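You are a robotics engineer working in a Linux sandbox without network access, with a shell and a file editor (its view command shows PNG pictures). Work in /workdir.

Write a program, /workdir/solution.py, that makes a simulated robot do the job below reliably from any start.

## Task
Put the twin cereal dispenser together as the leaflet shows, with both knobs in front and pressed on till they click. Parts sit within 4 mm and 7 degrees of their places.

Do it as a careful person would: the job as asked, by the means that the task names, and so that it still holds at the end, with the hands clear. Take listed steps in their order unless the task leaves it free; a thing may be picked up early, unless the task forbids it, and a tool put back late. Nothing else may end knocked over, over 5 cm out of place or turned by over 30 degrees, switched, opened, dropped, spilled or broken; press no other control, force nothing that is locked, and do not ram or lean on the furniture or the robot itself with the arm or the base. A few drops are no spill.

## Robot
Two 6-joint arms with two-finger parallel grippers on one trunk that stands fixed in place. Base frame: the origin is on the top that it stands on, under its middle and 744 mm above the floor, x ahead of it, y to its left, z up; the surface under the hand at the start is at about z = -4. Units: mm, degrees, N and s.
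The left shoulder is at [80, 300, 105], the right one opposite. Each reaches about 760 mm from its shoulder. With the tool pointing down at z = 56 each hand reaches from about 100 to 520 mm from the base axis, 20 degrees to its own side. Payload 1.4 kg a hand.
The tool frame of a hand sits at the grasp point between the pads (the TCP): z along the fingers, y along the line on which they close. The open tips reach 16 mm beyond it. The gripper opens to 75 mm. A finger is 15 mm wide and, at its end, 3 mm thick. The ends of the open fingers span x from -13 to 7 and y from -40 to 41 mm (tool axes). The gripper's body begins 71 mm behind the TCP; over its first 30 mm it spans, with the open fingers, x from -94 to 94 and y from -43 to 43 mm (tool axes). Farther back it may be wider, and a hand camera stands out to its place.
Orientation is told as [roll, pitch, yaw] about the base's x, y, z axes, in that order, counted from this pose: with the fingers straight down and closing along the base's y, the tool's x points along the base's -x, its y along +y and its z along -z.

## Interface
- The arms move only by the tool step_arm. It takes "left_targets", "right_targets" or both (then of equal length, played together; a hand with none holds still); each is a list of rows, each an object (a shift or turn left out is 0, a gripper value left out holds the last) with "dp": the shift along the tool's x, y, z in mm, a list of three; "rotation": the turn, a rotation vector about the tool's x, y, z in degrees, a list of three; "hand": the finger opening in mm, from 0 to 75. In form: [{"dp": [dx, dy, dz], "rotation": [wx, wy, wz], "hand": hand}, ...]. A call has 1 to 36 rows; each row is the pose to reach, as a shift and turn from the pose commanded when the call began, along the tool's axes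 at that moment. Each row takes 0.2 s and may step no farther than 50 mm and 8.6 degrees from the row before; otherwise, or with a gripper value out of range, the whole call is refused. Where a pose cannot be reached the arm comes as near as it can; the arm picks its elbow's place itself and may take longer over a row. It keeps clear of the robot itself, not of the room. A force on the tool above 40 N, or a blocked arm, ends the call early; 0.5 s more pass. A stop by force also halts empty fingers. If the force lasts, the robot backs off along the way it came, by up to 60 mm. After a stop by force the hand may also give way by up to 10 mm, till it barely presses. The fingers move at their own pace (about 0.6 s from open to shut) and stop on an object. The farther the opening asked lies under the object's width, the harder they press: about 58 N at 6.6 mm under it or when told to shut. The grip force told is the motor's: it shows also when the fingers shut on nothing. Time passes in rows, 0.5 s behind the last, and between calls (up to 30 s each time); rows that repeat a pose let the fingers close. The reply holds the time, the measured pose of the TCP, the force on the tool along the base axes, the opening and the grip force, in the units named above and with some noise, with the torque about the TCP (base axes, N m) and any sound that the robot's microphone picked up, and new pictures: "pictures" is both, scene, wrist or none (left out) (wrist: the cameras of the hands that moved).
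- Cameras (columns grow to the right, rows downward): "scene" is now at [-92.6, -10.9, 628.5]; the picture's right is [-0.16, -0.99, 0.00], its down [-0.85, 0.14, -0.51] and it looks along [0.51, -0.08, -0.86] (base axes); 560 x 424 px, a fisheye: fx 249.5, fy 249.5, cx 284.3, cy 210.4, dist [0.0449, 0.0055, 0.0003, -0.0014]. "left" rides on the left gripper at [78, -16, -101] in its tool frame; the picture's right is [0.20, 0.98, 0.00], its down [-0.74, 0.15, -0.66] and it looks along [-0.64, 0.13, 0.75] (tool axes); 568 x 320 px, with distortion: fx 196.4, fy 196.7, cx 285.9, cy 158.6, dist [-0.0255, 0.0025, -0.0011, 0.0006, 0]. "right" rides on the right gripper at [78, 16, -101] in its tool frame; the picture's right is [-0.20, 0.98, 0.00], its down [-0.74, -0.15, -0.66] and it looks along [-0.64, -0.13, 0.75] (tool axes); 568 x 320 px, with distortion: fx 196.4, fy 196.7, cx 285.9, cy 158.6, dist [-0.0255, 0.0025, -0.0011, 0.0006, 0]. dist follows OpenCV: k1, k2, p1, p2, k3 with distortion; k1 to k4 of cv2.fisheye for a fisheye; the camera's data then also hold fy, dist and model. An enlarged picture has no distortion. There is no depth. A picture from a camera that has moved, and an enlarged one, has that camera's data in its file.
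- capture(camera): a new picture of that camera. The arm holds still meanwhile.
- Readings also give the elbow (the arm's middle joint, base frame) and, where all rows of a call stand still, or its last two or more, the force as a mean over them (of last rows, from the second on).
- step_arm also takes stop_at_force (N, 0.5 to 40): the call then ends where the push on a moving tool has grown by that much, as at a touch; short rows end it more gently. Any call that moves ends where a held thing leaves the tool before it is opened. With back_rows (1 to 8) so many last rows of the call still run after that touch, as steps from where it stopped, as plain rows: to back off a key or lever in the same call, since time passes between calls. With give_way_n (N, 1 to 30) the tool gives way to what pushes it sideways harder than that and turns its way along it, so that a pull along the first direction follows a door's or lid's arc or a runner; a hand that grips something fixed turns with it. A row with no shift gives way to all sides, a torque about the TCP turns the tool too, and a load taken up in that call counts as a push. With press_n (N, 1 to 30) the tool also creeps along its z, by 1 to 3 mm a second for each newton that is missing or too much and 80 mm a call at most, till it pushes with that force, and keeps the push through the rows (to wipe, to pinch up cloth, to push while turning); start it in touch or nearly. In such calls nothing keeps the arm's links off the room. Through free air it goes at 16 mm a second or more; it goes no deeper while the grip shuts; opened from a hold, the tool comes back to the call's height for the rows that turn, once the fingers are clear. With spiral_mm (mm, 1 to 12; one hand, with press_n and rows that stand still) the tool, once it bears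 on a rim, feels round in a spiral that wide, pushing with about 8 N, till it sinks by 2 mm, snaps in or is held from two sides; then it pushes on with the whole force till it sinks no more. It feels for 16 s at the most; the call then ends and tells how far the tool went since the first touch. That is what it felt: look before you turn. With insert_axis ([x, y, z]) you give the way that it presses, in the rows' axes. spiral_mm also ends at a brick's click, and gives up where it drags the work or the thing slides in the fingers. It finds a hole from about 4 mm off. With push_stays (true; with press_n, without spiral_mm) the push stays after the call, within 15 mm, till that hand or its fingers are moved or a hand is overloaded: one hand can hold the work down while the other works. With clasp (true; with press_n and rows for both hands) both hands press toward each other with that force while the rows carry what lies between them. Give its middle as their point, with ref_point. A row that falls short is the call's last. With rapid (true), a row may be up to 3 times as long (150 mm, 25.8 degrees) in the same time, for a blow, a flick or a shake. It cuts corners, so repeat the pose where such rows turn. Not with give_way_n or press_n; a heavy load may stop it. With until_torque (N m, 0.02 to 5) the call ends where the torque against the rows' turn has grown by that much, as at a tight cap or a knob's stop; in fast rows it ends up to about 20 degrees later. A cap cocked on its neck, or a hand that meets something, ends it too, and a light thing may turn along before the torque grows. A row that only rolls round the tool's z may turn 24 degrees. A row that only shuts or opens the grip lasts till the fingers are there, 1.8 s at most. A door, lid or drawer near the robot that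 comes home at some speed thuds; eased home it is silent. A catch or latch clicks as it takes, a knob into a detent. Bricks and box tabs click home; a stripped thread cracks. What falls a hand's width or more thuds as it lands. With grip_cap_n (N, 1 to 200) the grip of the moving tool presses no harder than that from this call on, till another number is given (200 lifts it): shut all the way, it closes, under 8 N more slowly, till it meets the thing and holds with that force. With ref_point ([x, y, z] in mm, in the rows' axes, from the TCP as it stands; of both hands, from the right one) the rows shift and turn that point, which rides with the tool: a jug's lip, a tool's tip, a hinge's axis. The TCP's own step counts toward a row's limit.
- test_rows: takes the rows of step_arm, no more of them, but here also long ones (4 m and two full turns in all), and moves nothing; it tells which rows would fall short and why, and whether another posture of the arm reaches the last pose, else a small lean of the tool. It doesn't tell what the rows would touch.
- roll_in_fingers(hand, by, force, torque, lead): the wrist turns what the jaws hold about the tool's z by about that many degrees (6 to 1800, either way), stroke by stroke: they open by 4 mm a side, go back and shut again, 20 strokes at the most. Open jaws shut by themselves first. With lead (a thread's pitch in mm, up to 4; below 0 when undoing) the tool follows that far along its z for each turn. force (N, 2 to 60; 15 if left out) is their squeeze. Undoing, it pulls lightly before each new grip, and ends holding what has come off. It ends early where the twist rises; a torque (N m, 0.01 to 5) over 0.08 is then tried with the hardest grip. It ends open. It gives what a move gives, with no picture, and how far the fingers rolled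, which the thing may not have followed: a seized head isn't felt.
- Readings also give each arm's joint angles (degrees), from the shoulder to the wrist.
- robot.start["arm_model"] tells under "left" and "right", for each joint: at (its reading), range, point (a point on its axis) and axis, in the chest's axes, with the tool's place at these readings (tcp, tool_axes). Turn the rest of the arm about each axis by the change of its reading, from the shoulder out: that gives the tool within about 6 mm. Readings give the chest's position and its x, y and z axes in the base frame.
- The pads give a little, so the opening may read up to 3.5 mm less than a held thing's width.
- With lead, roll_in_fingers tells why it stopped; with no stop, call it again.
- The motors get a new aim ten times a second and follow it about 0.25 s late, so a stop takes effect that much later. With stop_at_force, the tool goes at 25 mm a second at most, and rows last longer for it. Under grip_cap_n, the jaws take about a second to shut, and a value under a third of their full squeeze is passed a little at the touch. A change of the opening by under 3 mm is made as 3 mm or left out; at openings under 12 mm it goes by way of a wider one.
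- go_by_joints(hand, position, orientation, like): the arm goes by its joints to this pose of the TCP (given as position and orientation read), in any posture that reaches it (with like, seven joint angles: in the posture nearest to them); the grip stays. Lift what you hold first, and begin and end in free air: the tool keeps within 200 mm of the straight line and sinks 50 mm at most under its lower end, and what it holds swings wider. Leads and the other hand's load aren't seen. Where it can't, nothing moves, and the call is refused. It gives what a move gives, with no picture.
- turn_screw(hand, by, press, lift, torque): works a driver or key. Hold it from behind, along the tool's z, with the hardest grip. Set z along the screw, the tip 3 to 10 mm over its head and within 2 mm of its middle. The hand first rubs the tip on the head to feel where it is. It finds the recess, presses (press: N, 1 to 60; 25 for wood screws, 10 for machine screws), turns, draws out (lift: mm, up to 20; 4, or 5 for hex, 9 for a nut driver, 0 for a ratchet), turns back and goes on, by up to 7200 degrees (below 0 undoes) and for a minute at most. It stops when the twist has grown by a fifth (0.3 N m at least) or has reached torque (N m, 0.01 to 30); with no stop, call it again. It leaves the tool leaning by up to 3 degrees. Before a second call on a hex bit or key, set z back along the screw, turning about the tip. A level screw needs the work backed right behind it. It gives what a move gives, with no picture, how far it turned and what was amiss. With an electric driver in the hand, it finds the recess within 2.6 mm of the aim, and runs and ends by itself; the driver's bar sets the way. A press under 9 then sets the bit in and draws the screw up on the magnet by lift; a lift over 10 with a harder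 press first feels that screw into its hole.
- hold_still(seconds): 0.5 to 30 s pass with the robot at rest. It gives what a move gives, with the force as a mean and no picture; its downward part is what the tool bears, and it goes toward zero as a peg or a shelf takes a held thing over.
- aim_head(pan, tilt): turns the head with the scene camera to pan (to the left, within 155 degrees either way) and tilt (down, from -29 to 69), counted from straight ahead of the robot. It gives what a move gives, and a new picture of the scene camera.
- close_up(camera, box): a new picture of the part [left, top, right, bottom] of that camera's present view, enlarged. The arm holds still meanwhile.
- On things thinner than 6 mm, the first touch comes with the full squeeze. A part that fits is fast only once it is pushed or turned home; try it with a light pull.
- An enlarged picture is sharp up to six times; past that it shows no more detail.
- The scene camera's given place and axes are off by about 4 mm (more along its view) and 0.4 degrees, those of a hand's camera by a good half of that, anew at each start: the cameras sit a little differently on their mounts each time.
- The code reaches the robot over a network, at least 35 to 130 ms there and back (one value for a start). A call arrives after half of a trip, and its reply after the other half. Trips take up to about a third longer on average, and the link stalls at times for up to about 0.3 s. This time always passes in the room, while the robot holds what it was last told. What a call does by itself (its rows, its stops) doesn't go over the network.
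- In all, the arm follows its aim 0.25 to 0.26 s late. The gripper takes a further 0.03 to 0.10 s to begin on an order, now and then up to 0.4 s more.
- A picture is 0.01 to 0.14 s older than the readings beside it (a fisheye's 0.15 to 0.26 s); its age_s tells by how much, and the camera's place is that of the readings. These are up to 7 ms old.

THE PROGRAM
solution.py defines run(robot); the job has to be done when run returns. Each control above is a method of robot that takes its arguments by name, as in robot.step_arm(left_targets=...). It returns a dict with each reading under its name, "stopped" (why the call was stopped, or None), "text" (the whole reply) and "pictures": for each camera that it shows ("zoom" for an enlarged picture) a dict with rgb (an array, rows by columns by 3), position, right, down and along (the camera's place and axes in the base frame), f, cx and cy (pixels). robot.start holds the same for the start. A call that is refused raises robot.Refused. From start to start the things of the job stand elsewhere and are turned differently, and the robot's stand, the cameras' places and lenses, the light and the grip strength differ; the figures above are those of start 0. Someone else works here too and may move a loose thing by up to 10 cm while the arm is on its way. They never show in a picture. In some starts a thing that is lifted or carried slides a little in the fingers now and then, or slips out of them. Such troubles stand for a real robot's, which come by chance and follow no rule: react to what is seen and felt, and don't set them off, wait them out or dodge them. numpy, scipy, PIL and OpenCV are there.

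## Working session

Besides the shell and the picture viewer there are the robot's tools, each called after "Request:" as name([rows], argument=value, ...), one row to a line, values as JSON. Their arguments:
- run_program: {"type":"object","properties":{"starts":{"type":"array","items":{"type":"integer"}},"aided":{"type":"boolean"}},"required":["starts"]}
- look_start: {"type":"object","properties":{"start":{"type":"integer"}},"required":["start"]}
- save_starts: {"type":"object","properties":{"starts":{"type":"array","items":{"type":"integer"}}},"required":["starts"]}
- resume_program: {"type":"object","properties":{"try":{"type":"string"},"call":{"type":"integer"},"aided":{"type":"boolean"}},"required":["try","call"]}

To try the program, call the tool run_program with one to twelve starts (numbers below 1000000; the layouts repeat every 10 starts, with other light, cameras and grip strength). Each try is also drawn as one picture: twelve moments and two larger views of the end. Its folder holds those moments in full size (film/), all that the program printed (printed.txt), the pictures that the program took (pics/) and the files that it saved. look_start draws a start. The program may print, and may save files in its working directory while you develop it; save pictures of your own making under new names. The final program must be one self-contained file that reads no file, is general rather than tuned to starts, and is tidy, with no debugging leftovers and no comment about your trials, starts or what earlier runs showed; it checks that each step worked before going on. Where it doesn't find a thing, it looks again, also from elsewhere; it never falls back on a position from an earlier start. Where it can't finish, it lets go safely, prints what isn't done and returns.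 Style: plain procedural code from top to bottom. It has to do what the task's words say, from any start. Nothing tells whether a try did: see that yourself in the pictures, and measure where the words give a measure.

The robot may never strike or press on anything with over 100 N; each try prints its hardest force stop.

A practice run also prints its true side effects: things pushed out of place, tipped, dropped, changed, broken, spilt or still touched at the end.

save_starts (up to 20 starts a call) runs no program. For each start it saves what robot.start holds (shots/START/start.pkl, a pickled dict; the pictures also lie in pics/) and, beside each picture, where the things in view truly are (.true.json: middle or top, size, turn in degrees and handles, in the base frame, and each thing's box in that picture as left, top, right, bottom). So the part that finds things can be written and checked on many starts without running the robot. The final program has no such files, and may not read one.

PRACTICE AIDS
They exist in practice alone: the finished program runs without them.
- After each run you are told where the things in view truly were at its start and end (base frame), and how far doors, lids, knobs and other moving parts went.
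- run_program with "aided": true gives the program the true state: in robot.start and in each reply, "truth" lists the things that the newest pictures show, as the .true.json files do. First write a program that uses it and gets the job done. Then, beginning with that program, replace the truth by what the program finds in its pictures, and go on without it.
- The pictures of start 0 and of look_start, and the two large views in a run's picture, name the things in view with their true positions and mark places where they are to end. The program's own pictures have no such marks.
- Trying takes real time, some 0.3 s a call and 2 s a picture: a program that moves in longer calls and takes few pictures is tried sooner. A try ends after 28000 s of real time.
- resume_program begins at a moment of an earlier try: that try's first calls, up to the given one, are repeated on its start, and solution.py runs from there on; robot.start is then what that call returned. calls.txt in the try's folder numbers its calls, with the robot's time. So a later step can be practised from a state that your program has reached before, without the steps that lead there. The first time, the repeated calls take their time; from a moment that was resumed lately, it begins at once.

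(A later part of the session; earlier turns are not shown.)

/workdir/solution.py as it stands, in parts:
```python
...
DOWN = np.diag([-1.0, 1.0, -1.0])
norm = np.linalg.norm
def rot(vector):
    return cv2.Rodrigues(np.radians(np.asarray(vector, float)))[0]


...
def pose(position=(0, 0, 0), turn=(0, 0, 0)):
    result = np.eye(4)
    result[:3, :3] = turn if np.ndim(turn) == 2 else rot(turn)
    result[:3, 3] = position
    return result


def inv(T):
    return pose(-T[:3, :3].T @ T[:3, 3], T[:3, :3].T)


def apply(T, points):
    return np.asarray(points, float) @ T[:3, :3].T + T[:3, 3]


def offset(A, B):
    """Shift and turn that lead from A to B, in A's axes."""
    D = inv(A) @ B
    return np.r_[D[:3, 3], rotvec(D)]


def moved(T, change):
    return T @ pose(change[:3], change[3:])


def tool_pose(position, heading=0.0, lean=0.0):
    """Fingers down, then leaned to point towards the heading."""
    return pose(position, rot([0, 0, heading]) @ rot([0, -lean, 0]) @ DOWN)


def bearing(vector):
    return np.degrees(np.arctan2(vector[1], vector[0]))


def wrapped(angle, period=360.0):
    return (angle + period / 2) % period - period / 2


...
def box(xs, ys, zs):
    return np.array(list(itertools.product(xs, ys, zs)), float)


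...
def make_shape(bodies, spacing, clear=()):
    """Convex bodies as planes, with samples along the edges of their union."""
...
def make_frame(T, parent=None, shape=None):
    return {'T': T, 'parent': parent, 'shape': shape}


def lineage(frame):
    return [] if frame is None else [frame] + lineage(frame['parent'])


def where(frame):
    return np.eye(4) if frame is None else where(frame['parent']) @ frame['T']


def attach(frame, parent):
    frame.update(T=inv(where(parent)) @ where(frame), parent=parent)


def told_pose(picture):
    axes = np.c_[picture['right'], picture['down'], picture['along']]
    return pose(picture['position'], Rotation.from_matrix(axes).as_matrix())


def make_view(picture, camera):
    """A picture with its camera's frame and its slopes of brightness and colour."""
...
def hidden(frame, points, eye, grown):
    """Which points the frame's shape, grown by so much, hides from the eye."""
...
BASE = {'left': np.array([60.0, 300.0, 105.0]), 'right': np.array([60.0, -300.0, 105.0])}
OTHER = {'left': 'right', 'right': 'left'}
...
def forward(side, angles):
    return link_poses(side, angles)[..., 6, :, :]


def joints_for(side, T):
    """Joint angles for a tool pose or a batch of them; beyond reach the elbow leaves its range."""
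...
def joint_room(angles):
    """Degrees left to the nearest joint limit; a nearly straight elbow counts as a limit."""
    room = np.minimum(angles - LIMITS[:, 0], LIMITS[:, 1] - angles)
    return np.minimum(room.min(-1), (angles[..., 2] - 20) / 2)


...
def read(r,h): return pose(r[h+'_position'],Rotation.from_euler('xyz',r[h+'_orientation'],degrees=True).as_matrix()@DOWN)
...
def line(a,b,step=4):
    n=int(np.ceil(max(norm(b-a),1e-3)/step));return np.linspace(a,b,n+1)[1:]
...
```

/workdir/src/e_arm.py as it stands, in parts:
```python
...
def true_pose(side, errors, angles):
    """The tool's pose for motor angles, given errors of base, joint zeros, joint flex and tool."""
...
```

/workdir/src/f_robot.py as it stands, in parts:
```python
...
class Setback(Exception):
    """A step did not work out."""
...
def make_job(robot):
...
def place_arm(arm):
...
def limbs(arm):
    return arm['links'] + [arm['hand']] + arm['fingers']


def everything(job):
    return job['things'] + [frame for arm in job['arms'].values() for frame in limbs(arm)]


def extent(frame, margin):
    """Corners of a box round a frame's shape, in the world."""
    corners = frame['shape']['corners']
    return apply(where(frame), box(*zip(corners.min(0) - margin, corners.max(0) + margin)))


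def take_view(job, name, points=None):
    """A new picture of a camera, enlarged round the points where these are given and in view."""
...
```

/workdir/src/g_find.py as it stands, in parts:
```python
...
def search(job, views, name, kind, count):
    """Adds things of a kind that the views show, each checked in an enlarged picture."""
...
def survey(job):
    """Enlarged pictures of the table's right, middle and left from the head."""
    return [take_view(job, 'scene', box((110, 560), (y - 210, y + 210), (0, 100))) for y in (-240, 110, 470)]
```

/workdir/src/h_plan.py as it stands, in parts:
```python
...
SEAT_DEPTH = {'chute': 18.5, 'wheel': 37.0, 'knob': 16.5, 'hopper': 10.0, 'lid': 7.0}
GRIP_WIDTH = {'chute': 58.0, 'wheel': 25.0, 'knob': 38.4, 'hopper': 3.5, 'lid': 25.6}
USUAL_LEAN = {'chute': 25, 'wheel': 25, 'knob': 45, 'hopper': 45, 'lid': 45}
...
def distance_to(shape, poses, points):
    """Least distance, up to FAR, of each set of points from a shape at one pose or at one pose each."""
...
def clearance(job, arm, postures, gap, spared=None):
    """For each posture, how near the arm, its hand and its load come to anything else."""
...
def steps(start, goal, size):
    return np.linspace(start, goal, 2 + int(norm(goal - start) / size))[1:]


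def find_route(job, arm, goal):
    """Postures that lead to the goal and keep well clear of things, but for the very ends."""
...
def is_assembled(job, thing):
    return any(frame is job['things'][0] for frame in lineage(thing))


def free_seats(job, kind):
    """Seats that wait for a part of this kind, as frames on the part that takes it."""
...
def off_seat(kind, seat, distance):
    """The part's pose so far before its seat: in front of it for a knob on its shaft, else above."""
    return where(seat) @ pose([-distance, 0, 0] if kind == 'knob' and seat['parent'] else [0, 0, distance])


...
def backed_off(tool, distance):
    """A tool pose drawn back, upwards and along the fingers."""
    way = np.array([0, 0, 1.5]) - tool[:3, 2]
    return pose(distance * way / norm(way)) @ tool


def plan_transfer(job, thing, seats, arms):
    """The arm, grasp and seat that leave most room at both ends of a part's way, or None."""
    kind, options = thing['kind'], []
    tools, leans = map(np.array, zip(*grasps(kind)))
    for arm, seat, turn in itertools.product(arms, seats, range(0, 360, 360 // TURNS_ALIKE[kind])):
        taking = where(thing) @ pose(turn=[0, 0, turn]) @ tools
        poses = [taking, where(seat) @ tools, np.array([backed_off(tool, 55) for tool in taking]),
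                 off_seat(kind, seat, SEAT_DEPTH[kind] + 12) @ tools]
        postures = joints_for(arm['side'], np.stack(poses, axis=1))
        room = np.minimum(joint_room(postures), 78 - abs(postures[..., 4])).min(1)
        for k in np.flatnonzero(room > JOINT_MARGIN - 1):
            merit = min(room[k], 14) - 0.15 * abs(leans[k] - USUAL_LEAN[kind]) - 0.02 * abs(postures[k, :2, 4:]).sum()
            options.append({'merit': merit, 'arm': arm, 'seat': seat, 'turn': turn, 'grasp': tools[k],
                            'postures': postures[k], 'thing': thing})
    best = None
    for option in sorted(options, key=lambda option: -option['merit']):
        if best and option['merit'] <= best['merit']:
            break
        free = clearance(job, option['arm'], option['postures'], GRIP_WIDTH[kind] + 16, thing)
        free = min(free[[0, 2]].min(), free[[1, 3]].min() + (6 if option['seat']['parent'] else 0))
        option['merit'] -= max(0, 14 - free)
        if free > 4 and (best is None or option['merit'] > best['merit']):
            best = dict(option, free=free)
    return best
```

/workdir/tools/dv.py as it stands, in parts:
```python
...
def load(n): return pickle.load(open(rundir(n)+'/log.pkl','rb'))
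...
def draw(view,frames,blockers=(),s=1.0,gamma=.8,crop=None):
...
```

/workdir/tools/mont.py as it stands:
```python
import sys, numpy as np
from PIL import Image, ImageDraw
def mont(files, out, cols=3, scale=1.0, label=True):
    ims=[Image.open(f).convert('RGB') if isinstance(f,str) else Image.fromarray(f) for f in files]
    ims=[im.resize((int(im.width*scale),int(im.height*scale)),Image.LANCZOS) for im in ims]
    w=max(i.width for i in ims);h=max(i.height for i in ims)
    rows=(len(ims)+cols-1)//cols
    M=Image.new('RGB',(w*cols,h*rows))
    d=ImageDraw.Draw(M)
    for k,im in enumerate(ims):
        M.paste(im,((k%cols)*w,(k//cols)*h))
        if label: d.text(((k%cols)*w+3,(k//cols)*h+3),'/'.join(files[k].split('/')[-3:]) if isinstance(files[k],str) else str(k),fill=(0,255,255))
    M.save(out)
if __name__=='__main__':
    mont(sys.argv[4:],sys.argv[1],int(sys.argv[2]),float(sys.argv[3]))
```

```bash
cd /workdir && cat > src/i_move.py <<'EOF'

# ---------------------------------------------------------------- moving

FRICTION = np.array([0.3, 0.8, 0.8, 0.6, 0.4, 0.35])


def motor_angles(arm, postures):
    """What the motors read when the arm truly has these postures."""
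    angles = postures
    for _ in range(5):
        angles = angles + postures - joints_for(arm['side'], true_pose(arm['side'], arm['errors'], angles))
    return angles


def play(job, arm, commands, gap=None, **options):
    """Sends the motors through these angles; gives the text of the replies."""
    side, text = arm['side'], ''
    commands = np.vstack([steps(a, b, 3.2) for a, b in zip([arm['command'], *commands], commands)])
    for chunk in np.split(commands, range(36, len(commands), 36)):
        changes = [offset(forward(side, arm['command']), T) for T in forward(side, chunk)]
        rows = [{'dp': change[:3].tolist(), 'rotation': change[3:].tolist()} for change in changes]
        if gap is not None:
            rows[0]['hand'] = float(gap)
        reply = call(job, 'step_arm', **{side + '_targets': rows}, **options)
        if reply['stopped'] or 'out of reach' in reply['text']:
            arm.update(command=arm['angles'], adrift=True)
            raise Setback(f"the {side} arm stopped: {reply['stopped'] or 'out of reach'}")
        arm['command'] = chunk[-1]
        text += reply['text']
    return text


def follow(job, arm, postures, gap=None):
    """Moves through postures, leading each joint by its friction and its sag."""
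    angles = motor_angles(arm, np.array(postures))
    commands, way = [], np.zeros(6)
    for before, after in zip([arm['angles'], *angles], angles):
        way = np.where(abs(after - before) > 1e-6, np.sign(after - before), way)
        commands.append(after + arm['sag'] + way * FRICTION)
    play(job, arm, commands, gap)


def anchor(job, arm):
    """Makes the commanded pose known again, which it is not at the start and after a stop."""
    T = forward(arm['side'], arm['command'])
    orientation = Rotation.from_matrix(T[:3, :3] @ DOWN).as_euler('xyz', degrees=True)
    call(job, 'go_by_joints', hand=arm['side'], position=T[:3, 3].tolist(), orientation=orientation.tolist())
    arm['adrift'] = False


def travel(job, arm, goal, gap=None):
    route = find_route(job, arm, goal)
    follow(job, arm, np.vstack([steps(a, b, 3) for a, b in zip([arm['posture'], *route], route)]), gap)
    if arm['adrift']:
        anchor(job, arm)
    arm['sag'] += 0.7 * np.clip(goal - arm['posture'], -3, 3)


def park(job, arm):
    """Takes an arm up and out of the head's view of the table."""
    goal = joints_for(arm['side'], tool_pose([280, BASE[arm['side']][1], 440], 0, 82))
    if norm(goal - arm['posture']) > 8:
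        travel(job, arm, goal)


def straight(arm, start, goal, size):
    """Postures along a straight way of the tool, both ends included."""
    change = offset(start, goal)
    count = 1 + int(max(norm(change[:3]) / size, norm(change[3:]) / 2))
    postures = joints_for(arm['side'], np.array([moved(start, change * k / count) for k in range(count + 1)]))
    if joint_room(postures).min() < 0:
        raise Setback(f"the {arm['side']} arm does not reach far enough")
    return postures


def glide(job, arm, start, goal, tolerance):
    """Runs up to the goal, each joint always the same way, till the readings say that it is there."""
    postures = straight(arm, start, goal, 3.5)
    way = postures[-1] - postures[0]
    postures -= np.linspace(1, 0, len(postures))[:, None] * np.copysign(np.maximum(0.5 - abs(way), 0), way)
    point = np.zeros(3) if arm['load'] is None else arm['load']['T'][:3, 3]
    for attempt in range(8):
        follow(job, arm, [postures[0], *postures])
        arm['sag'] += (0.5 if attempt else 0.9) * np.clip(postures[-1] - arm['posture'], -1.5, 1.5)
        if norm(apply(goal, point) - apply(arm['hand']['T'], point)) < tolerance * (1 + attempt / 8):
            return


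def go_on(job, arm, shift, size=2.0):
    """Shifts the tool from where it is, keeping the lead that the motors have now."""
    angles = motor_angles(arm, straight(arm, arm['hand']['T'], pose(shift) @ arm['hand']['T'], size))
    return play(job, arm, angles[1:] + arm['command'] - angles[0])


def move_to(job, arm, goal, size=5.0):
    follow(job, arm, straight(arm, arm['hand']['T'], goal, size)[1:])


def set_gap(job, arm, gap):
    play(job, arm, [arm['command']] * 2, gap)


def watch(job, arm, target, distances, rises):
    """Takes a hand's camera to a free place from which it sees the target, so far off and so steeply."""
    side, best = arm['side'], (-np.inf, None)
    mount = job['cameras'][side]['camera']['T']
    for _ in range(80):
        aside, distance, rise = job['dice'].uniform(*np.transpose([(-40, 40), distances, rises]))
        heading = bearing(target - BASE[side]) + aside
        eye = target - distance * (rot([0, 0, heading]) @ rot([0, rise, 0]))[:, 0]
        tool = tool_pose(eye, heading, 62 - rise) @ pose(-mount[:3, 3])
        posture = joints_for(side, tool)
        if joint_room(posture) > 10 and abs(posture[4]) < 60 and clearance(job, arm, posture, 75)[0] > 30:
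            sight = target + 70 * (eye - target) / distance + box(*[(-25, 0, 25)] * 3)
            others = job['things'] + limbs(job['arms'][OTHER[side]])
            covered = np.any([hidden(frame, sight, eye, 0) for frame in others], axis=0).mean()
            best = max(best, (-covered - distance / 1000 - abs(aside) / 400, posture), key=lambda option: option[0])
    if best[1] is None:
        return False
    travel(job, arm, best[1], 75)
    return True
EOF
cat > src/j_job.py <<'EOF'

# ---------------------------------------------------------------- the job

LYING = np.array([3.0, 3.0, 0.0, 0.0, 0.0, 5.0])
STANDING = np.array([1.0, 1.0, 0.0, 0.0, 0.0, 0.5])
HELD = np.array([2.5, 1.5, 2.5, 2.5, 4.0, 2.5])
SEATED = np.array([0.8, 0.8, 0.4, 0.5, 0.5, 1.2])


def find_everything(job):
    """Finds the stand and the parts from the head, and levels the head's camera on them."""
    for arm in job['arms'].values():
        move_to(job, arm, tool_pose(arm['hand']['T'][:3, 3] + [0, 0, 110], 0, 30), 15)
        park(job, arm)
    picture = call(job, 'aim_head', pan=10, tilt=55)['pictures']['scene']
    head = make_frame(pose([0, 0, 4]) @ told_pose(picture))
    job['cameras']['scene'] = make_view(picture, head)
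    views = survey(job)
    search(job, views, 'scene', 'stand', 1)
    stand = job['things'][0]
    bounds = [box((170, 900), (-900, 900), (0, 900)), box((-900, 900), (-900, -620), (0, 900))]
    job['fixtures'] += [make_frame(stand['T'], None, make_shape([body], 200)) for body in bounds]
    for kind in ('chute', 'wheel', 'hopper', 'lid', 'knob'):
        search(job, views, 'scene', kind, 2)
    free = [(head, [0, 0, 8, 0.4, 0.4, 0.4])] + [(thing, [4, 4, 0, 0, 0, 2]) for thing in job['things']]
    for _ in range(4):
        fit([thing['view'] for thing in job['things']], job['things'], free, everything(job), 0)


def calibrate(job, arm):
    """Learns where the hand's camera sits and how far the arm is from its readings."""
    side, stand = arm['side'], job['things'][0]
    camera = job['cameras'][side]['camera']
    for rises in ((40, 55), (15, 30)):
        watch(job, arm, apply(stand['T'], [-40, 0, 60]), (300, 400), rises)
        view = take_view(job, side, apply(arm['hand']['T'], box((-20, 8), (-55, 55), (-25, 20))))
        fit([view], arm['fingers'], [(camera, [2.5, 2.5, 3.5, 0.15, 0.15, 0.15])], arm['fingers'], 120)
        view = take_view(job, side)
        for _ in range(2):
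            measure(job, [view], [(stand, np.zeros(6))], 300)


def look_at_part(job, arm, thing, wide):
    views = [take_view(job, arm['side'], extent(thing, 14))]
    if wide and 'dist' not in views[0]:
        views.append(take_view(job, arm['side']))
    if not measure(job, views, [(thing, LYING)]):
        raise Setback(f"a {thing['kind']} is not where it was")


def pick(job, plan):
    arm, thing, grasp = plan['arm'], plan['thing'], plan['grasp']
    width = GRIP_WIDTH[thing['kind']]
    thing['T'] = moved(thing['T'], [0, 0, 0, 0, 0, plan['turn']])
    travel(job, arm, plan['postures'][2], width + 17)
    for start, end in ((55, 25), (25, 0), (12, 0), (12, 0)):
        look_at_part(job, arm, thing, start == 55)
        tool = where(thing) @ grasp
        if norm(offset(tool, arm['hand']['T'])[:3]) < 2:
            break
        glide(job, arm, backed_off(tool, start), backed_off(tool, end), 3 if end else 1.3)
    set_gap(job, arm, 0)
    if not -3.5 < arm['gap'] - width < 3:
        raise Setback(f"the fingers did not get hold of the {thing['kind']}")
    arm['load'] = thing
    thing.update(parent=arm['hand'], T=inv(moved(grasp, offset(tool, arm['hand']['T']) * [1, 0, 1, 0, 1, 0])))
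    move_to(job, arm, pose([0, 0, 45]) @ arm['hand']['T'])
    if not measure(job, [take_view(job, arm['side'], extent(thing, 10))], [(thing, HELD)]):
        raise Setback(f"the {thing['kind']} is not in the hand")


def look_at_seat(job, arm, thing, seat, cameras):
    mouth = apply(off_seat(thing['kind'], seat, SEAT_DEPTH[thing['kind']]), box(*[(-55, 55)] * 3))
    views = [take_view(job, name, mouth) for name in cameras]
    holders = [(holder, STANDING if holder['kind'] == 'stand' else SEATED) for holder in lineage(seat['parent'])]
    if not measure(job, views, [(thing, HELD)] + holders):
        raise Setback(f"the {thing['kind']} is not in the hand")


def line_up(job, arm, thing, seat, cameras):
    """Brings the held part just before its seat, till the pictures show it in line."""
    kind = thing['kind']
    for distance in SEAT_DEPTH[kind] + np.array([10, 3, 3, 3, 3]):
        start, goal = (off_seat(kind, seat, d) @ inv(thing['T']) for d in (distance + 9, distance))
        glide(job, arm, start, goal, 0.5 if distance < SEAT_DEPTH[kind] + 5 else 2)
        look_at_seat(job, arm, thing, seat, cameras)
        miss = offset(off_seat(kind, seat, SEAT_DEPTH[kind] + 3), where(thing))
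        note('line_up', kind, miss)
        if norm(np.delete(miss[:3], 0 if kind == 'knob' else 2)) < 0.7 and norm(miss[:3]) < 2 and norm(miss[3:]) < 1.2:
            return


def let_go(job, arm, holder):
    thing, arm['load'] = arm['load'], None
    attach(thing, holder)
    play(job, arm, [arm['angles'] + arm['sag']])
    set_gap(job, arm, GRIP_WIDTH[thing['kind']] + 12)
    move_to(job, arm, backed_off(arm['hand']['T'], 50))


def place(job, plan):
    arm, thing, seat = plan['arm'], plan['thing'], plan['seat']
    kind, cameras = thing['kind'], [arm['side']]
    travel(job, arm, joints_for(arm['side'], off_seat(kind, seat, SEAT_DEPTH[kind] + 22) @ inv(thing['T'])))
    look_at_seat(job, arm, thing, seat, cameras)
    for attempt in range(4):
        line_up(job, arm, thing, seat, cameras)
        go_on(job, arm, [0, 0, -SEAT_DEPTH[kind] - 7])
        miss = offset(where(seat), where(thing))
        note('down', kind, miss, arm['force'])
        if miss[2] < 2.5:
            break
        move_to(job, arm, pose([0, 0, SEAT_DEPTH[kind] + 10 - miss[2]]) @ arm['hand']['T'])
    let_go(job, arm, seat['parent'])
    look_at_seat(job, arm, thing, seat, cameras)
    note('seated', kind, offset(where(seat), where(thing)))


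def put_down(job, plan):
    arm, thing, spot = plan['arm'], plan['thing'], where(plan['seat'])
    travel(job, arm, joints_for(arm['side'], pose([0, 0, 40]) @ spot @ inv(thing['T'])))
    if not measure(job, [take_view(job, arm['side'])], [(thing, HELD)]):
        raise Setback(f"the {thing['kind']} is not in the hand")
    glide(job, arm, *(pose([0, 0, height]) @ spot @ inv(thing['T']) for height in (25, 10)), 2)
    go_on(job, arm, [0, 0, -15])
    let_go(job, arm, None)
    thing['T'] = spot


def plan_detour(job, thing, seats):
    """A plan to put a part on a free spot of the table from which it can go to a seat."""
    kind, arms, options = thing['kind'], job['arms'].values(), []
    for _ in range(250):
        x, y, heading = job['dice'].uniform((130, -330, -40), (480, 450, 40))
        spot = make_frame(pose([x, y, REST_HEIGHT.get(kind, 0)], [0, 0, heading]))
        surface = apply(spot['T'], thing['shape']['surface'])
        if len(options) < 25 and all(distance_to(other['shape'], where(other), surface) > 35
                                     for other in everything(job) if other is not thing):
            first = plan_transfer(job, thing, [spot], arms)
            second = first and plan_transfer(job, thing, seats, arms, spot['T'])
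            if second:
                options.append(dict(first, merit=second['merit'] + min(0, first['free'] - 7)))
    return max(options, key=lambda option: option['merit'], default=None)


def install(job, kind):
    """Takes one more part of this kind a step nearer to its seat."""
    for arm in job['arms'].values():
        park(job, arm)
    seat = free_seats(job, kind)[0]
    loose = [thing for thing in job['things'] if thing['kind'] == kind and not is_assembled(job, thing)]
    thing = max(loose, key=lambda thing: thing['T'][1, 3] * apply(inv(job['things'][0]['T']), where(seat)[:3, 3])[1])
    plan = plan_transfer(job, thing, [seat], job['arms'].values())
    if plan is None or plan['merit'] < 0:
        plan = plan_detour(job, thing, [seat])
    note('plan', kind, plan['arm']['side'], plan['merit'], plan['free'], np.degrees(np.arccos(-plan['grasp'][2, 2])), where(plan['seat'])[:3, 3])
    pick(job, plan)
    (place if plan['seat']['parent'] else put_down)(job, plan)
EOF
python3 - <<'EOF'
s=open('/workdir/src/h_plan.py').read()
s=s.replace("def plan_transfer(job, thing, seats, arms):","def plan_transfer(job, thing, seats, arms, origin=None):")
s=s.replace("taking = where(thing) @ pose(turn","taking = (where(thing) if origin is None else origin) @ pose(turn")
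s=s.replace("merit = min(room[k], 14) - 0.15 * abs(leans[k] - USUAL_LEAN[kind]) - 0.02 * abs(postures[k, :2, 4:]).sum()","merit = min(room[k], 14) - 0.15 * abs(leans[k] - USUAL_LEAN[kind]) - 0.01 * abs(postures[k, :2, 4:]).sum()")
s=s.replace("option['merit'] -= max(0, 14 - free)","option['merit'] -= max(0, (7 if kind in REST_HEIGHT else 14) - free)")
open('/workdir/src/h_plan.py','w').write(s)
EOF
cat > dev/wrap.py <<'EOF'

# ======== DEV
import pickle,time,traceback,base64,os
np.set_printoptions(precision=2,suppress=True,linewidth=200)
DEV=dict(n=0,t=0,log=[],notes=[],fits=[],ck={},truth=None)
def note(*a):
    DEV['notes'].append('%d %.0fs '%(DEV['n'],DEV['t'])+' '.join('%.2f'%x if isinstance(x,float) else str(x) for x in a))
_call=call
def call(job,control,**k):
    DEV['n']+=1;r=_call(job,control,**k);DEV['t']=r.get('time',DEV['t']);DEV['job']=job
    for p in r['pictures'].values(): p['n']=DEV['n']
    DEV['log'].append((DEV['n'],control,k,{a:b for a,b in r.items() if a!='pictures'},{h:dict(command=a['command'],angles=a['angles'],sag=a['sag'].copy(),errors=a['errors'].copy()) for h,a in job['arms'].items()}))
    extra={a:b for a,b in r.items() if 'sound' in a or 'heard' in a}
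    if r['stopped'] or extra: note('REPLY',control,r['stopped'],extra)
    return r
def snap(job):
    ev=everything(job);ix=lambda f:next((i for i,g in enumerate(ev) if g is f),None)
    return dict(things=[{**{k:v for k,v in t.items() if k not in('shape','view','parent','seat')},'parent':ix(t['parent'])} for t in job['things']],
        arms={h:{k:(ix(v) if k=='load' else np.copy(v) if isinstance(v,np.ndarray) else v) for k,v in a.items() if k not in('hand','fingers','links')} for h,a in job['arms'].items()},
        cams={n:v['camera']['T'] for n,v in job['cameras'].items()},fix=[(f['T'],f['shape']['bodies']) for f in job['fixtures']])
def restore(job,s):
    job['things']=[dict(t,shape=SHAPES[t['kind']]) for t in s['things']];ev=everything(job)
    for t in job['things']: t['parent']=None if t['parent'] is None else ev[t['parent']]
    for h,a in job['arms'].items():
        a.update({k:np.copy(v) if isinstance(v,np.ndarray) else v for k,v in s['arms'][h].items()});a['load']=None if a['load'] is None else ev[a['load']];place_arm(a)
    for n,T in s['cams'].items(): job['cameras'][n]['camera']['T']=T
    job['fixtures']=[make_frame(T,None,make_shape(b,200)) for T,b in s['fix']]
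def checkpoint(job,name): DEV['ck'][DEV['n']]=snap(job);note('CHECKPOINT',name)
def packview(job,v):
    return dict({k:v[k] for k in('f','fy','cx','cy','dist','model','n') if k in v},cam=next(n for n,c in job['cameras'].items() if c['camera'] is v['camera']),jpg=cv2.imencode('.jpg',np.asarray(v['rgb']),[1,96])[1])
_measure=measure
def measure(job,views,subjects,*a,**k):
    s0=snap(job);H={h:x['hand']['T'] for h,x in job['arms'].items()};T0=subjects[0][0]['T']
    ok=_measure(job,views,subjects,*a,**k)
    DEV['fits'].append(dict(n=DEV['n'],views=[packview(job,v) for v in views],before=s0,after=snap(job),subjects=[(next((i for i,t in enumerate(job['things']) if t is f),None),sp) for f,sp in subjects],ok=ok))
    note('  measure',subjects[0][0]['kind'],ok,float(DEV['found'][0]),'d',offset(T0,subjects[0][0]['T']).round(1),*[(h[0]+str(offset(H[h],x['hand']['T']).round(1))) for h,x in job['arms'].items() if x['hand']['T'] is not H[h]])
    return ok
_fit=fit
def fit(views,frames,free,*a,**k):
    T0=free[0][0]['T'];r=_fit(views,frames,free,*a,**k);DEV['found']=r[0]
    if free[0][0]['shape'] is None: note('  camfit',r[0],offset(T0,free[0][0]['T']))
    return r
_best_fit=best_fit
def best_fit(job,views,thing,poses,spread):
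    r=_best_fit(job,views,thing,poses,spread)
    if views[0].get('n')==DEV['n']: note('  best_fit',thing['kind'],float(r),thing['T'][:3,3].round(),round(bearing(thing['T'][:,0])))
    return r
_glide=glide
def glide(job,arm,start,goal,tol):
    n=DEV['n'];_glide(job,arm,start,goal,tol);note('  glide',DEV['n']-n,(arm['hand']['T']-goal)[:3,3],'sag',arm['sag'])
_set_gap=set_gap
def set_gap(job,arm,gap,*a,**k):
    _set_gap(job,arm,gap,*a,**k);note('  gap',gap,arm['gap'])
def vs_truth(job):
    for t in job['robot'].start.get('truth',[])[:11]:
        n=t['name'].split()[-1];G=pose(t['centre'][:2]+[REST_HEIGHT.get(n,0)],[0,0,t['yaw']+90])@pose([9.4 if n=='wheel' else 0,0,0])
        e=min((offset(G,where(x)) for x in job['things'] if x['kind']==n),key=lambda e:norm(e[:3]),default=None)
        if e is None or norm(e[:3])>14 or abs(wrapped(e[5],360/TURNS_ALIKE[n]))>6: note('WRONG',n,t['centre'],e)
def run(robot):
    t0=time.time()
    try: dev_run(robot)
    except Exception: note('EXC',traceback.format_exc()[-900:])
    finally:
        note('real %.0f cpu %.0f'%(time.time()-t0,time.process_time()))
        open('notes.txt','w').write('\n'.join(DEV['notes'])+'\n')
        pickle.dump(dict(start=robot.start,**{k:DEV[k] for k in('log','fits','ck')}),open('log.pkl','wb'))
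        print('\n'.join(l for l in DEV['notes'] if any(w in l for w in('EXC','WRONG','SETBACK','real')))[-700:])
EOF
cat > tools/mk.sh <<'EOF'
#!/bin/bash
# mk.sh main.py [rundir call]
cd /workdir; cat src/*.py > /tmp/sol.py
grep -q '^def run(' /tmp/sol.py && echo "final_run=run" >> /tmp/sol.py
cat dev/wrap.py >> /tmp/sol.py
if [ -n "$2" ]; then python3 -c "
import pickle,base64
print('STATE=pickle.loads(base64.b64decode(%r))'%base64.b64encode(pickle.dumps(pickle.load(open('runs/$2/log.pkl','rb'))['ck'][$3])))" >> /tmp/sol.py; fi
cat $1 >> /tmp/sol.py; python3 -c "exec(open('/tmp/sol.py').read())" && cp /tmp/sol.py solution.py
EOF
chmod +x tools/mk.sh
cat > dev/m1.py <<'EOF'
def dev_run(robot):
    job=make_job(robot);find_everything(job);vs_truth(job)
    for arm in job['arms'].values(): calibrate(job,arm);park(job,arm)
    for kind in ('chute','wheel'):
        checkpoint(job,kind)
        for _ in range(4):
            if free_seats(job,kind): install(job,kind)
    checkpoint(job,'knob')
EOF
tools/mk.sh dev/m1.py; python3 dev/t_plan.py | grep -c NONE
```

```text
9
```

Request:
run_program(starts=[0], aided=true)

```text
start 0: the program ran to its end; ended at 363 s after 172 calls; force stops 0; side effects: none; picture: runs/008_start0/film.png
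truly, at the start (base frame, mm): dispenser stand middle [381.0, 75.0, 53.0], turned -99.0 degrees; dispenser chute middle [241.0, 307.0, 27.0], turned -138.0 degrees; paddle wheel middle [259.0, 401.0, 17.0], turned -76.0 degrees; cereal hopper middle [442.0, 312.0, 71.0], turned -94.0 degrees; hopper lid middle [459.0, 490.0, 13.0], turned -101.0 degrees; dispenser chute middle [140.0, 16.0, 27.0], turned -61.0 degrees; paddle wheel middle [222.0, -106.0, 17.0], turned -116.0 degrees; cereal hopper middle [389.0, -148.0, 71.0], turned -110.0 degrees; hopper lid middle [394.0, -343.0, 13.0], turned -85.0 degrees; dispenser knob middle [306.0, 492.0, 13.0], turned -114.0 degrees; dispenser knob middle [233.0, -220.0, 13.0], turned -130.0 degrees; oatmeal box middle [639.0, -340.0, 81.0], turned -102.0 degrees; oatmeal box middle [609.0, -487.0, 81.0], turned -102.0 degrees; cereal dispenser leaflet middle [694.0, 391.0, 129.0], turned -100.0 degrees
truly, at the end (base frame, mm): dispenser stand middle [381.0, 75.0, 53.0], turned -99.0 degrees; dispenser chute middle [384.0, 139.0, 122.0], turned -99.0 degrees; paddle wheel middle [377.0, 141.0, 136.0], turned -99.0 degrees; cereal hopper middle [442.0, 312.0, 71.0], turned -94.0 degrees; hopper lid middle [459.0, 490.0, 13.0], turned -101.0 degrees; dispenser chute middle [364.0, 12.0, 122.0], turned 81.0 degrees; paddle wheel middle [357.0, 14.0, 136.0], turned -99.0 degrees; cereal hopper middle [389.0, -148.0, 71.0], turned -110.0 degrees; hopper lid middle [394.0, -343.0, 13.0], turned -85.0 degrees; dispenser knob middle [233.0, -220.0, 13.0], turned -130.0 degrees; cereal dispenser leaflet middle [694.0, 391.0, 129.0], turned -100.0 degrees
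172 363s real 382 cpu 51
```

```bash
cd /workdir && cut -c1-150 runs/008_start0/notes.txt | sed 's/  */ /g' | head -120
```

```text
10 17s best_fit stand 0.17 [480. 403. 0.] -4
10 17s best_fit stand 0.14 [401. 527. 0.] -102
10 17s best_fit stand 0.15 [386. 338. 0.] -93
10 17s best_fit stand 0.11 [497. 523. 0.] 155
10 17s best_fit stand 0.06 [244. 387. 0.] 174
11 17s best_fit stand 0.59 [384. 72. 0.] -9
12 17s best_fit chute 0.66 [142. 15. 0.] -151
13 17s best_fit chute 0.57 [244. 305. 0.] 132
14 17s best_fit wheel 0.56 [271. 401. 20.] 14
15 17s best_fit wheel 0.65 [ 231. -111. 20.] -26
16 17s best_fit hopper 0.43 [ 390. -150. 0.] 71
17 17s best_fit hopper 0.38 [445. 309. 0.] 86
18 17s best_fit lid 0.66 [ 395. -346. 0.] 4
19 17s best_fit lid 0.71 [462. 487. 0.] 79
20 17s best_fit knob 0.54 [ 234. -223. 17.] -41
21 17s best_fit knob 0.62 [310. 490. 17.] -25
21 17s camfit [0.67 0.66 0.6 0.57 0.65 0.37 0.36 0.58 0.68 0.54 0.64] [-0. 0. -1.41 0.04 0.01 -0.01]
21 17s camfit [0.68 0.66 0.6 0.57 0.66 0.38 0.36 0.57 0.68 0.54 0.64] [-0. 0. 0.12 0.02 -0. -0. ]
21 17s camfit [0.68 0.66 0.61 0.57 0.66 0.38 0.36 0.58 0.68 0.54 0.64] [ 0. 0. -0.02 -0. -0. 0. ]
21 17s camfit [0.68 0.66 0.61 0.57 0.66 0.38 0.36 0.57 0.68 0.54 0.64] [ 0. 0. 0.05 0. 0. -0. ]
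23 50s camfit [0.82 0.72] [-0.01 0.14 -4.44 0. -0.02 -0.05]
24 50s measure stand True 0.58 d [0. 0. 0. 0. 0. 0.] l[ 2.8 11.2 -0.7 0.9 4.4 2.2]
24 50s measure stand True 0.58 d [0. 0. 0. 0. 0. 0.] l[ 0. 0. -0. 0. 0. -0.]
26 57s camfit [0.81 0.8 ] [ 0.03 0.03 -0.06 0.01 -0.02 -0.04]
27 57s measure stand True 0.67 d [0. 0. 0. 0. 0. 0.] l[ 0.9 -1.4 6.8 0.6 0.1 0.3]
27 57s measure stand True 0.67 d [0. 0. 0. 0. 0. 0.] l[ 0. 0. 0. 0. -0. 0.]
30 71s camfit [0.69 0.78] [ 1.8 2.73 -1.16 -0.02 0.08 0.16]
31 71s measure stand True 0.47 d [0. 0. 0. 0. 0. 0.] r[ -3.2 -19.1 0.6 3.4 1. -1.8]
31 71s measure stand True 0.47 d [0. 0. 0. 0. 0. 0.] r[-0. 0. -0. 0. 0. -0.]
33 79s camfit [0.77 0.79] [-0.11 0.01 -0.23 -0.02 0.06 0.1 ]
34 79s measure stand True 0.48 d [0. 0. 0. 0. 0. 0.] r[ 0.4 2.8 1.8 -0.5 0.7 0.1]
34 79s measure stand True 0.48 d [0. 0. 0. 0. 0. 0.] r[-0. 0. 0. -0. 0. 0.]
35 86s CHECKPOINT chute
35 86s plan chute left 12.99 18.85 25.00 [386.61 137.39 94.5 ]
38 92s measure chute True 0.50 d [ 0.2 0.2 0. 0. 0. -0.1] l[-7.3 -0.7 1.8 -0.6 -0. 0. ]
39 96s glide 1 [ 0.37 -0.47 -0.82] sag [-0.16 -0.34 -0.29 0.03 -0.07 -0.08]
40 96s measure chute True 0.60 d [-0.3 -0.5 0. 0. 0. 0.1] l[ 0.8 0.7 -0.3 -0.1 0. -0.2]
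41 99s glide 1 [-0.53 -0.31 -0.99] sag [ 0.06 -0.38 -0.44 0.15 0.14 0.08]
42 99s measure chute True 0.60 d [0.1 0.1 0. 0. 0. 0.1] l[-0.1 0.3 0.4 -0.2 0. -0.1]
43 101s gap 0 57.40
45 104s measure chute True 0.58 d [-0.3 0.2 0.3 0. -0.3 0.1] l[ 0.3 -0.5 0.3 0.2 0. -0.1]
48 114s measure chute True 0.58 d [-1.5 -0. -1.2 -0. 2.3 -0.1] l[ 1.5 -1.6 -1.8 0.2 0.1 -0.1]
49 116s glide 1 [-1.21 0.64 0.12] sag [ 0.1 -0.11 -0.36 -0.12 0.16 0.15]
50 116s measure chute True 0.62 d [ 1. -0. 1.1 0.1 -1.7 -0.1] l[ 0.2 -1.7 0.7 0. 0.1 0.1]
50 116s line_up chute [-0.54 -1.43 7.54 0.09 -1.61 0. ]
51 119s glide 1 [-0.04 -0.35 0.37] sag [ 0.2 -0.29 -0.05 -0.4 0.27 0.11]
52 119s measure chute True 0.60 d [-0.1 0.1 0.1 0.1 -0. 0. ] l[-0.6 1.7 0.3 -0.1 0. -0.2]
52 119s line_up chute [0.49 1.95 0.41 0.28 0.11 0.12]
54 123s glide 2 [-0.22 0.21 -0.19] sag [-0.08 0.1 -0.56 -0.12 -0.1 -0.05]
55 123s measure chute True 0.60 d [-0.1 -0. -0. -0.1 0. 0.1] l[-0.2 -1.2 0.1 0.1 0. 0.1]
55 123s line_up chute [-0.48 -1.83 -0.22 -0.29 0.04 -0.45]
56 126s glide 1 [ 0.11 -0.02 -0.03] sag [-0.07 0.21 -0.72 0.07 -0.1 -0.17]
57 126s measure chute True 0.60 d [ 0. -0. 0. 0. -0. -0.] l[ 0. 0.1 0. -0. 0. -0. ]
57 126s line_up chute [-0.1 0.16 -0.06 0.05 -0.16 -0.17]
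58 129s down chute [-0.14 0.47 0.97 -0.2 -0.57 -0.31] [-0.1 -0.2 2.5]
60 131s gap 70.00 70.30
62 134s measure chute True 0.66 d [-0.4 -0.4 0.1 -0.3 1. 0.1] l[-0.5 1.1 -0.9 -0.1 -0.2 -0.3]
62 134s seated chute [-0.54 0.05 1.09 -0.53 0.42 -0.23]
63 140s plan chute left 12.28 13.86 25.00 [369.35 9.93 94.5 ]
67 149s measure chute True 0.54 d [-0.7 -0. 0. 0. 0. -0.1] l[ 8.2 -2.6 -1.3 0.6 0.4 0.2]
68 153s glide 1 [ 0.43 -1.14 -1.43] sag [ 0.02 -0.05 -0.66 0.35 -0.03 0.16]
69 153s measure chute True 0.60 d [-0.2 -0.2 0. 0. 0. -0.1] l[ 0. -0.2 0.3 0. -0.1 0.1]
70 156s glide 1 [ 0.05 -0.27 -0.17] sag [-0. -0.17 -0.57 0.3 -0.09 0.09]
71 156s measure chute True 0.62 d [-0.4 -0.2 0. 0. 0. -0. ] l[ 0.2 -0. -0.2 -0. -0.1 -0. ]
72 158s gap 0 57.40
74 161s measure chute True 0.58 d [ 1. 0.1 0.3 -0.1 -0.3 0. ] l[-0.6 -0.4 0.7 0.2 -0.1 0.1]
77 175s measure chute True 0.62 d [-1.1 -0.1 -6. -0.1 -1. -0. ] l[-2.5 -2.4 -1.5 0.2 -0.2 -0.7]
79 179s glide 2 [ 1.53 -0.89 -0.98] sag [ 0.11 -0.28 -0.18 -0.21 -0.07 0.02]
80 179s measure chute True 0.63 d [-0.1 -0.3 0.1 -0.3 0. -0.1] l[-0.1 1.6 0.8 -0.2 0.2 0. ]
80 179s line_up chute [ 3.22 0.41 5.38 -0.19 0.35 0.64]
81 181s glide 1 [ 0.05 0.34 -0.15] sag [ 0.09 -0.05 -0.57 0.09 -0.03 0.04]
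82 181s measure chute True 0.62 d [-0.2 0.2 0.1 0.3 -0. 0.1] l[-1.1 -0.8 0.3 0.1 -0.1 -0.4]
82 181s line_up chute [-0.69 -0.12 0.19 0.03 -0.31 -0.08]
88 194s glide 6 [ 0.33 0.17 -0.34] sag [-0.03 -0.36 -0.16 -0.27 0.01 -0.1 ]
89 194s measure chute True 0.62 d [-0. 0.1 0. 0. 0. 0. ] l[ 0.6 -1.5 -0.4 0.1 0. 0.1]
89 194s line_up chute [-0.69 -1.1 -0.21 0.15 0.15 -0.23]
92 201s glide 3 [ 0.22 0.09 -0.32] sag [ 0.09 -0.11 -0.36 -0.12 0.05 0.1 ]
93 201s measure chute True 0.63 d [-0.1 0. -0. 0. 0. -0. ] l[-0.6 -0.6 0.3 0. -0.1 -0. ]
93 201s line_up chute [ 1.63 2.35 -0.35 0.05 0.09 0.48]
96 208s glide 3 [ 0.43 -0.37 0.02] sag [ 0.01 -0.34 -0. -0.32 -0.06 -0.02]
97 208s measure chute True 0.62 d [ 0.2 -0.1 -0. -0.2 -0. 0. ] l[ 0.3 0.3 0.2 -0.1 0.1 0. ]
97 208s line_up chute [-0.56 -2.45 -0.31 -0.04 0.04 -0.19]
98 211s down chute [-0.91 -1.85 19.14 -2.05 -1.88 -0.51] [0.1 0.2 9.1]
100 215s glide 1 [ 0.42 0.03 -0.66] sag [-0.08 -0.43 0. -0.27 -0.24 -0.15]
101 215s measure chute True 0.63 d [-0.2 -0.1 0. -0. 0.1 0.1] l[-0. 0.2 0. -0.1 0. -0. ]
101 215s line_up chute [-0.29 0.09 6.35 -0.03 0.31 0.11]
104 222s glide 3 [-0.41 0.02 -0.27] sag [-0.02 -0.3 -0.23 -0.22 -0.04 -0.06]
105 222s measure chute True 0.62 d [ 0.4 0.1 -0. 0.2 -0.2 -0. ] l[-0.1 -0.2 0.1 -0.1 0. 0. ]
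105 222s line_up chute [ 0.03 -0. -0.35 0.31 -0.18 -0.09]
106 225s down chute [-0.92 0.33 2.46 -0.47 -0.62 -0.18] [ 0.8 -0.2 3.3]
108 227s gap 70.00 70.30
110 230s measure chute True 0.67 d [-0.6 -0.7 0.1 -0.5 1.3 -0.1] l[-1.1 1.9 -1.1 -0. -0.1 -0.3]
110 230s seated chute [-1.48 -0.4 2.59 -1. 0.66 -0.29]
110 230s CHECKPOINT wheel
112 239s plan wheel left 11.69 7.38 32.50 [370.65 8.69 142.33]
116 252s measure wheel True 0.64 d [ 5. -0.3 0. 0. 0. 0.4] l[ 2.8 -1.4 1.8 -0.3 0.4 1.1]
117 255s glide 1 [ 1.4 0.04 -0.62] sag [ 0.06 -0.07 -0.35 -0.05 0.08 0.16]
118 255s measure wheel True 0.71 d [-2.3 -2.3 0. 0. 0. 0. ] l[ 2. -2.7 0.7 0.1 -0.1 0. ]
119 258s glide 1 [ 0.18 -0.15 -1.06] sag [ 0. -0.27 -0.22 -0.11 -0.04 0.1 ]
120 258s measure wheel True 0.67 d [-0.8 -1.1 0. 0. 0. 0.3] l[-0.2 -0.9 0.7 -0.2 -0.2 -0.1]
121 261s glide 1 [0.27 0.44 0.77] sag [-0.06 -0.09 -0.35 -0.05 -0.09 0.02]
122 261s measure wheel True 0.64 d [ 0.2 -0.3 0. 0. 0. 0.1] l[ 0.4 -0.4 -0.2 -0.1 -0. -0. ]
123 262s gap 0 24.30
125 265s measure wheel True 0.76 d [ 0.4 -0.1 -0.5 -0.6 0.6 0.1] l[ 0.3 1.9 2.4 -0.1 -0.2 0.2]
127 272s measure wheel True 0.80 d [-0.1 -0. 0. -0.2 0.3 -0.1] l[ 0.1 2.7 -7.3 0.8 -0.2 0.7]
129 276s glide 2 [ 0.87 -0.49 1.01] sag [-0.11 -0.32 -0.29 -0.29 -0.17 -0.2 ]
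130 276s measure wheel True 0.81 d [-0.2 -0. 0.1 -0. 0. -0. ] l[-0.2 1.6 1.5 -0.1 0.3 -0. ]
130 276s line_up wheel [ 1.51 1.29 7.34 0.08 -0. 0.22]
134 285s glide 4 [ 0.25 0.31 -0.34] sag [-0.09 -0.32 -0.09 -0.49 -0.26 -0.05]
135 285s measure wheel True 0.72 d [-0.3 -0.1 0. -0.1 0.2 0. ] l[ 0.9 0.4 -0.7 -0.1 0.1 -0.5]
135 285s line_up wheel [-0.64 0.64 0.16 -0.35 0.08 0.22]
142 301s glide 7 [-0.01 -0.12 -0.83] sag [-0.1 -0.27 -0.32 -0.06 -0.18 -0.17]
143 301s measure wheel True 0.72 d [ 0. 0. 0. -0. -0. 0.] l[ 0.1 0. -0.1 -0. -0. -0.1]
143 301s line_up wheel [-0.12 -0.03 -0.61 -0.03 -0.26 -0.11]
144 307s down wheel [-0.04 -0.37 0.74 -0.52 -0.81 -0.14] [ 0.8 -1.4 3.2]
146 309s gap 37.00 36.50
148 311s measure wheel True 0.78 d [ 0.3 1.2 -0.4 -9.8 0.7 0.4] l[-0.5 0.1 -1. 0.1 -0.1 0.1]
148 311s seated wheel [ 0.26 0.85 0.33 -10.31 -0.14 0.17]
150 320s plan wheel left 13.58 7.38 25.00 [386.77 138.77 140.84]
153 325s measure wheel True 0.68 d [-0. -0.7 0. 0. 0. 0.3] l[-1.6 -1.3 1.4 -0. -0.3 -0.6]
```

View /workdir/runs/008_start0/film.png

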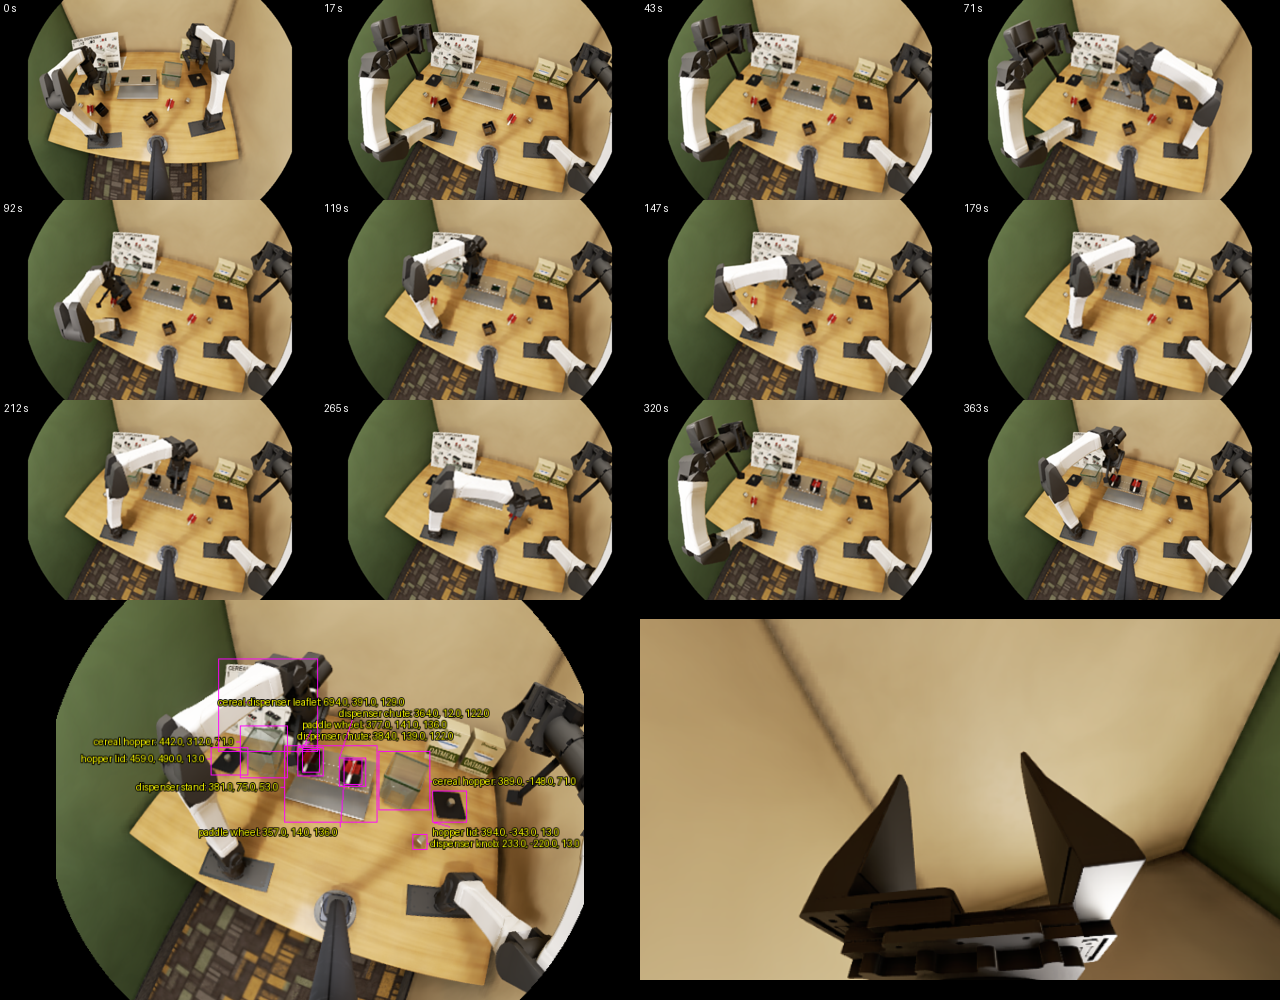

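```bash
cd /workdir && cat >> tools/dv.py <<'EOF'
import types,re
_w=open('/workdir/dev/wrap.py').read();exec(_w[_w.index('def snap'):_w.index('def checkpoint')])
def mkjob(L): return make_job(types.SimpleNamespace(start=L['start']))
def unpack(job,f,when='after'):
    restore(job,f[when])
    return [make_view(dict(v,rgb=cv2.imdecode(v['jpg'],1)),job['cameras'][v['cam']]['camera']) for v in f['views']]
def showfits(run,ns,out='v/a.png',cols=2,s=1.4,when='after',gamma=.6,raw=False):
    L=load(run);job=mkjob(L);ims=[]
    for n in ns:
        f=[f for f in L['fits'] if f['n']==n][-1]
        for v in unpack(job,f,when): ims.append(draw(v,[] if raw else job['things'],everything(job),s=s*(.8 if v['size'][1]>400 else 1),gamma=gamma))
    mont(ims,out,cols)
EOF
python3 -c "
exec(open('tools/dv.py').read())
showfits(8,[57,62,116,143,148,172])
L=load(8)
for n,c,k,r,a in L['log']:
    if n in (49,51,54,56,81,88,92,96,104): print(n,(a['left']['command']-a['left']['angles']))
"
```

```text
49 [-0.09  2.94 -7.20  6.26  1.12  0.28]
51 [-0.21 -2.50  0.94 -1.21 -0.22  0.10]
54 [ 0.37 -0.92  0.51 -0.80  0.35  0.13]
56 [ 0.06 -0.56  0.07 -0.57  0.55  0.21]
81 [ 0.25  0.18 -2.64  1.54  0.63 -0.52]
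88 [ 0.23 -1.07  0.37 -0.71  0.43  0.22]
92 [-0.18 -0.97  0.39 -0.76  0.55 -0.09]
96 [ 0.26 -1.19  0.83 -0.88  0.39  0.36]
104 [ 0.24 -1.14  0.81 -1.01  0.18  0.30]
```

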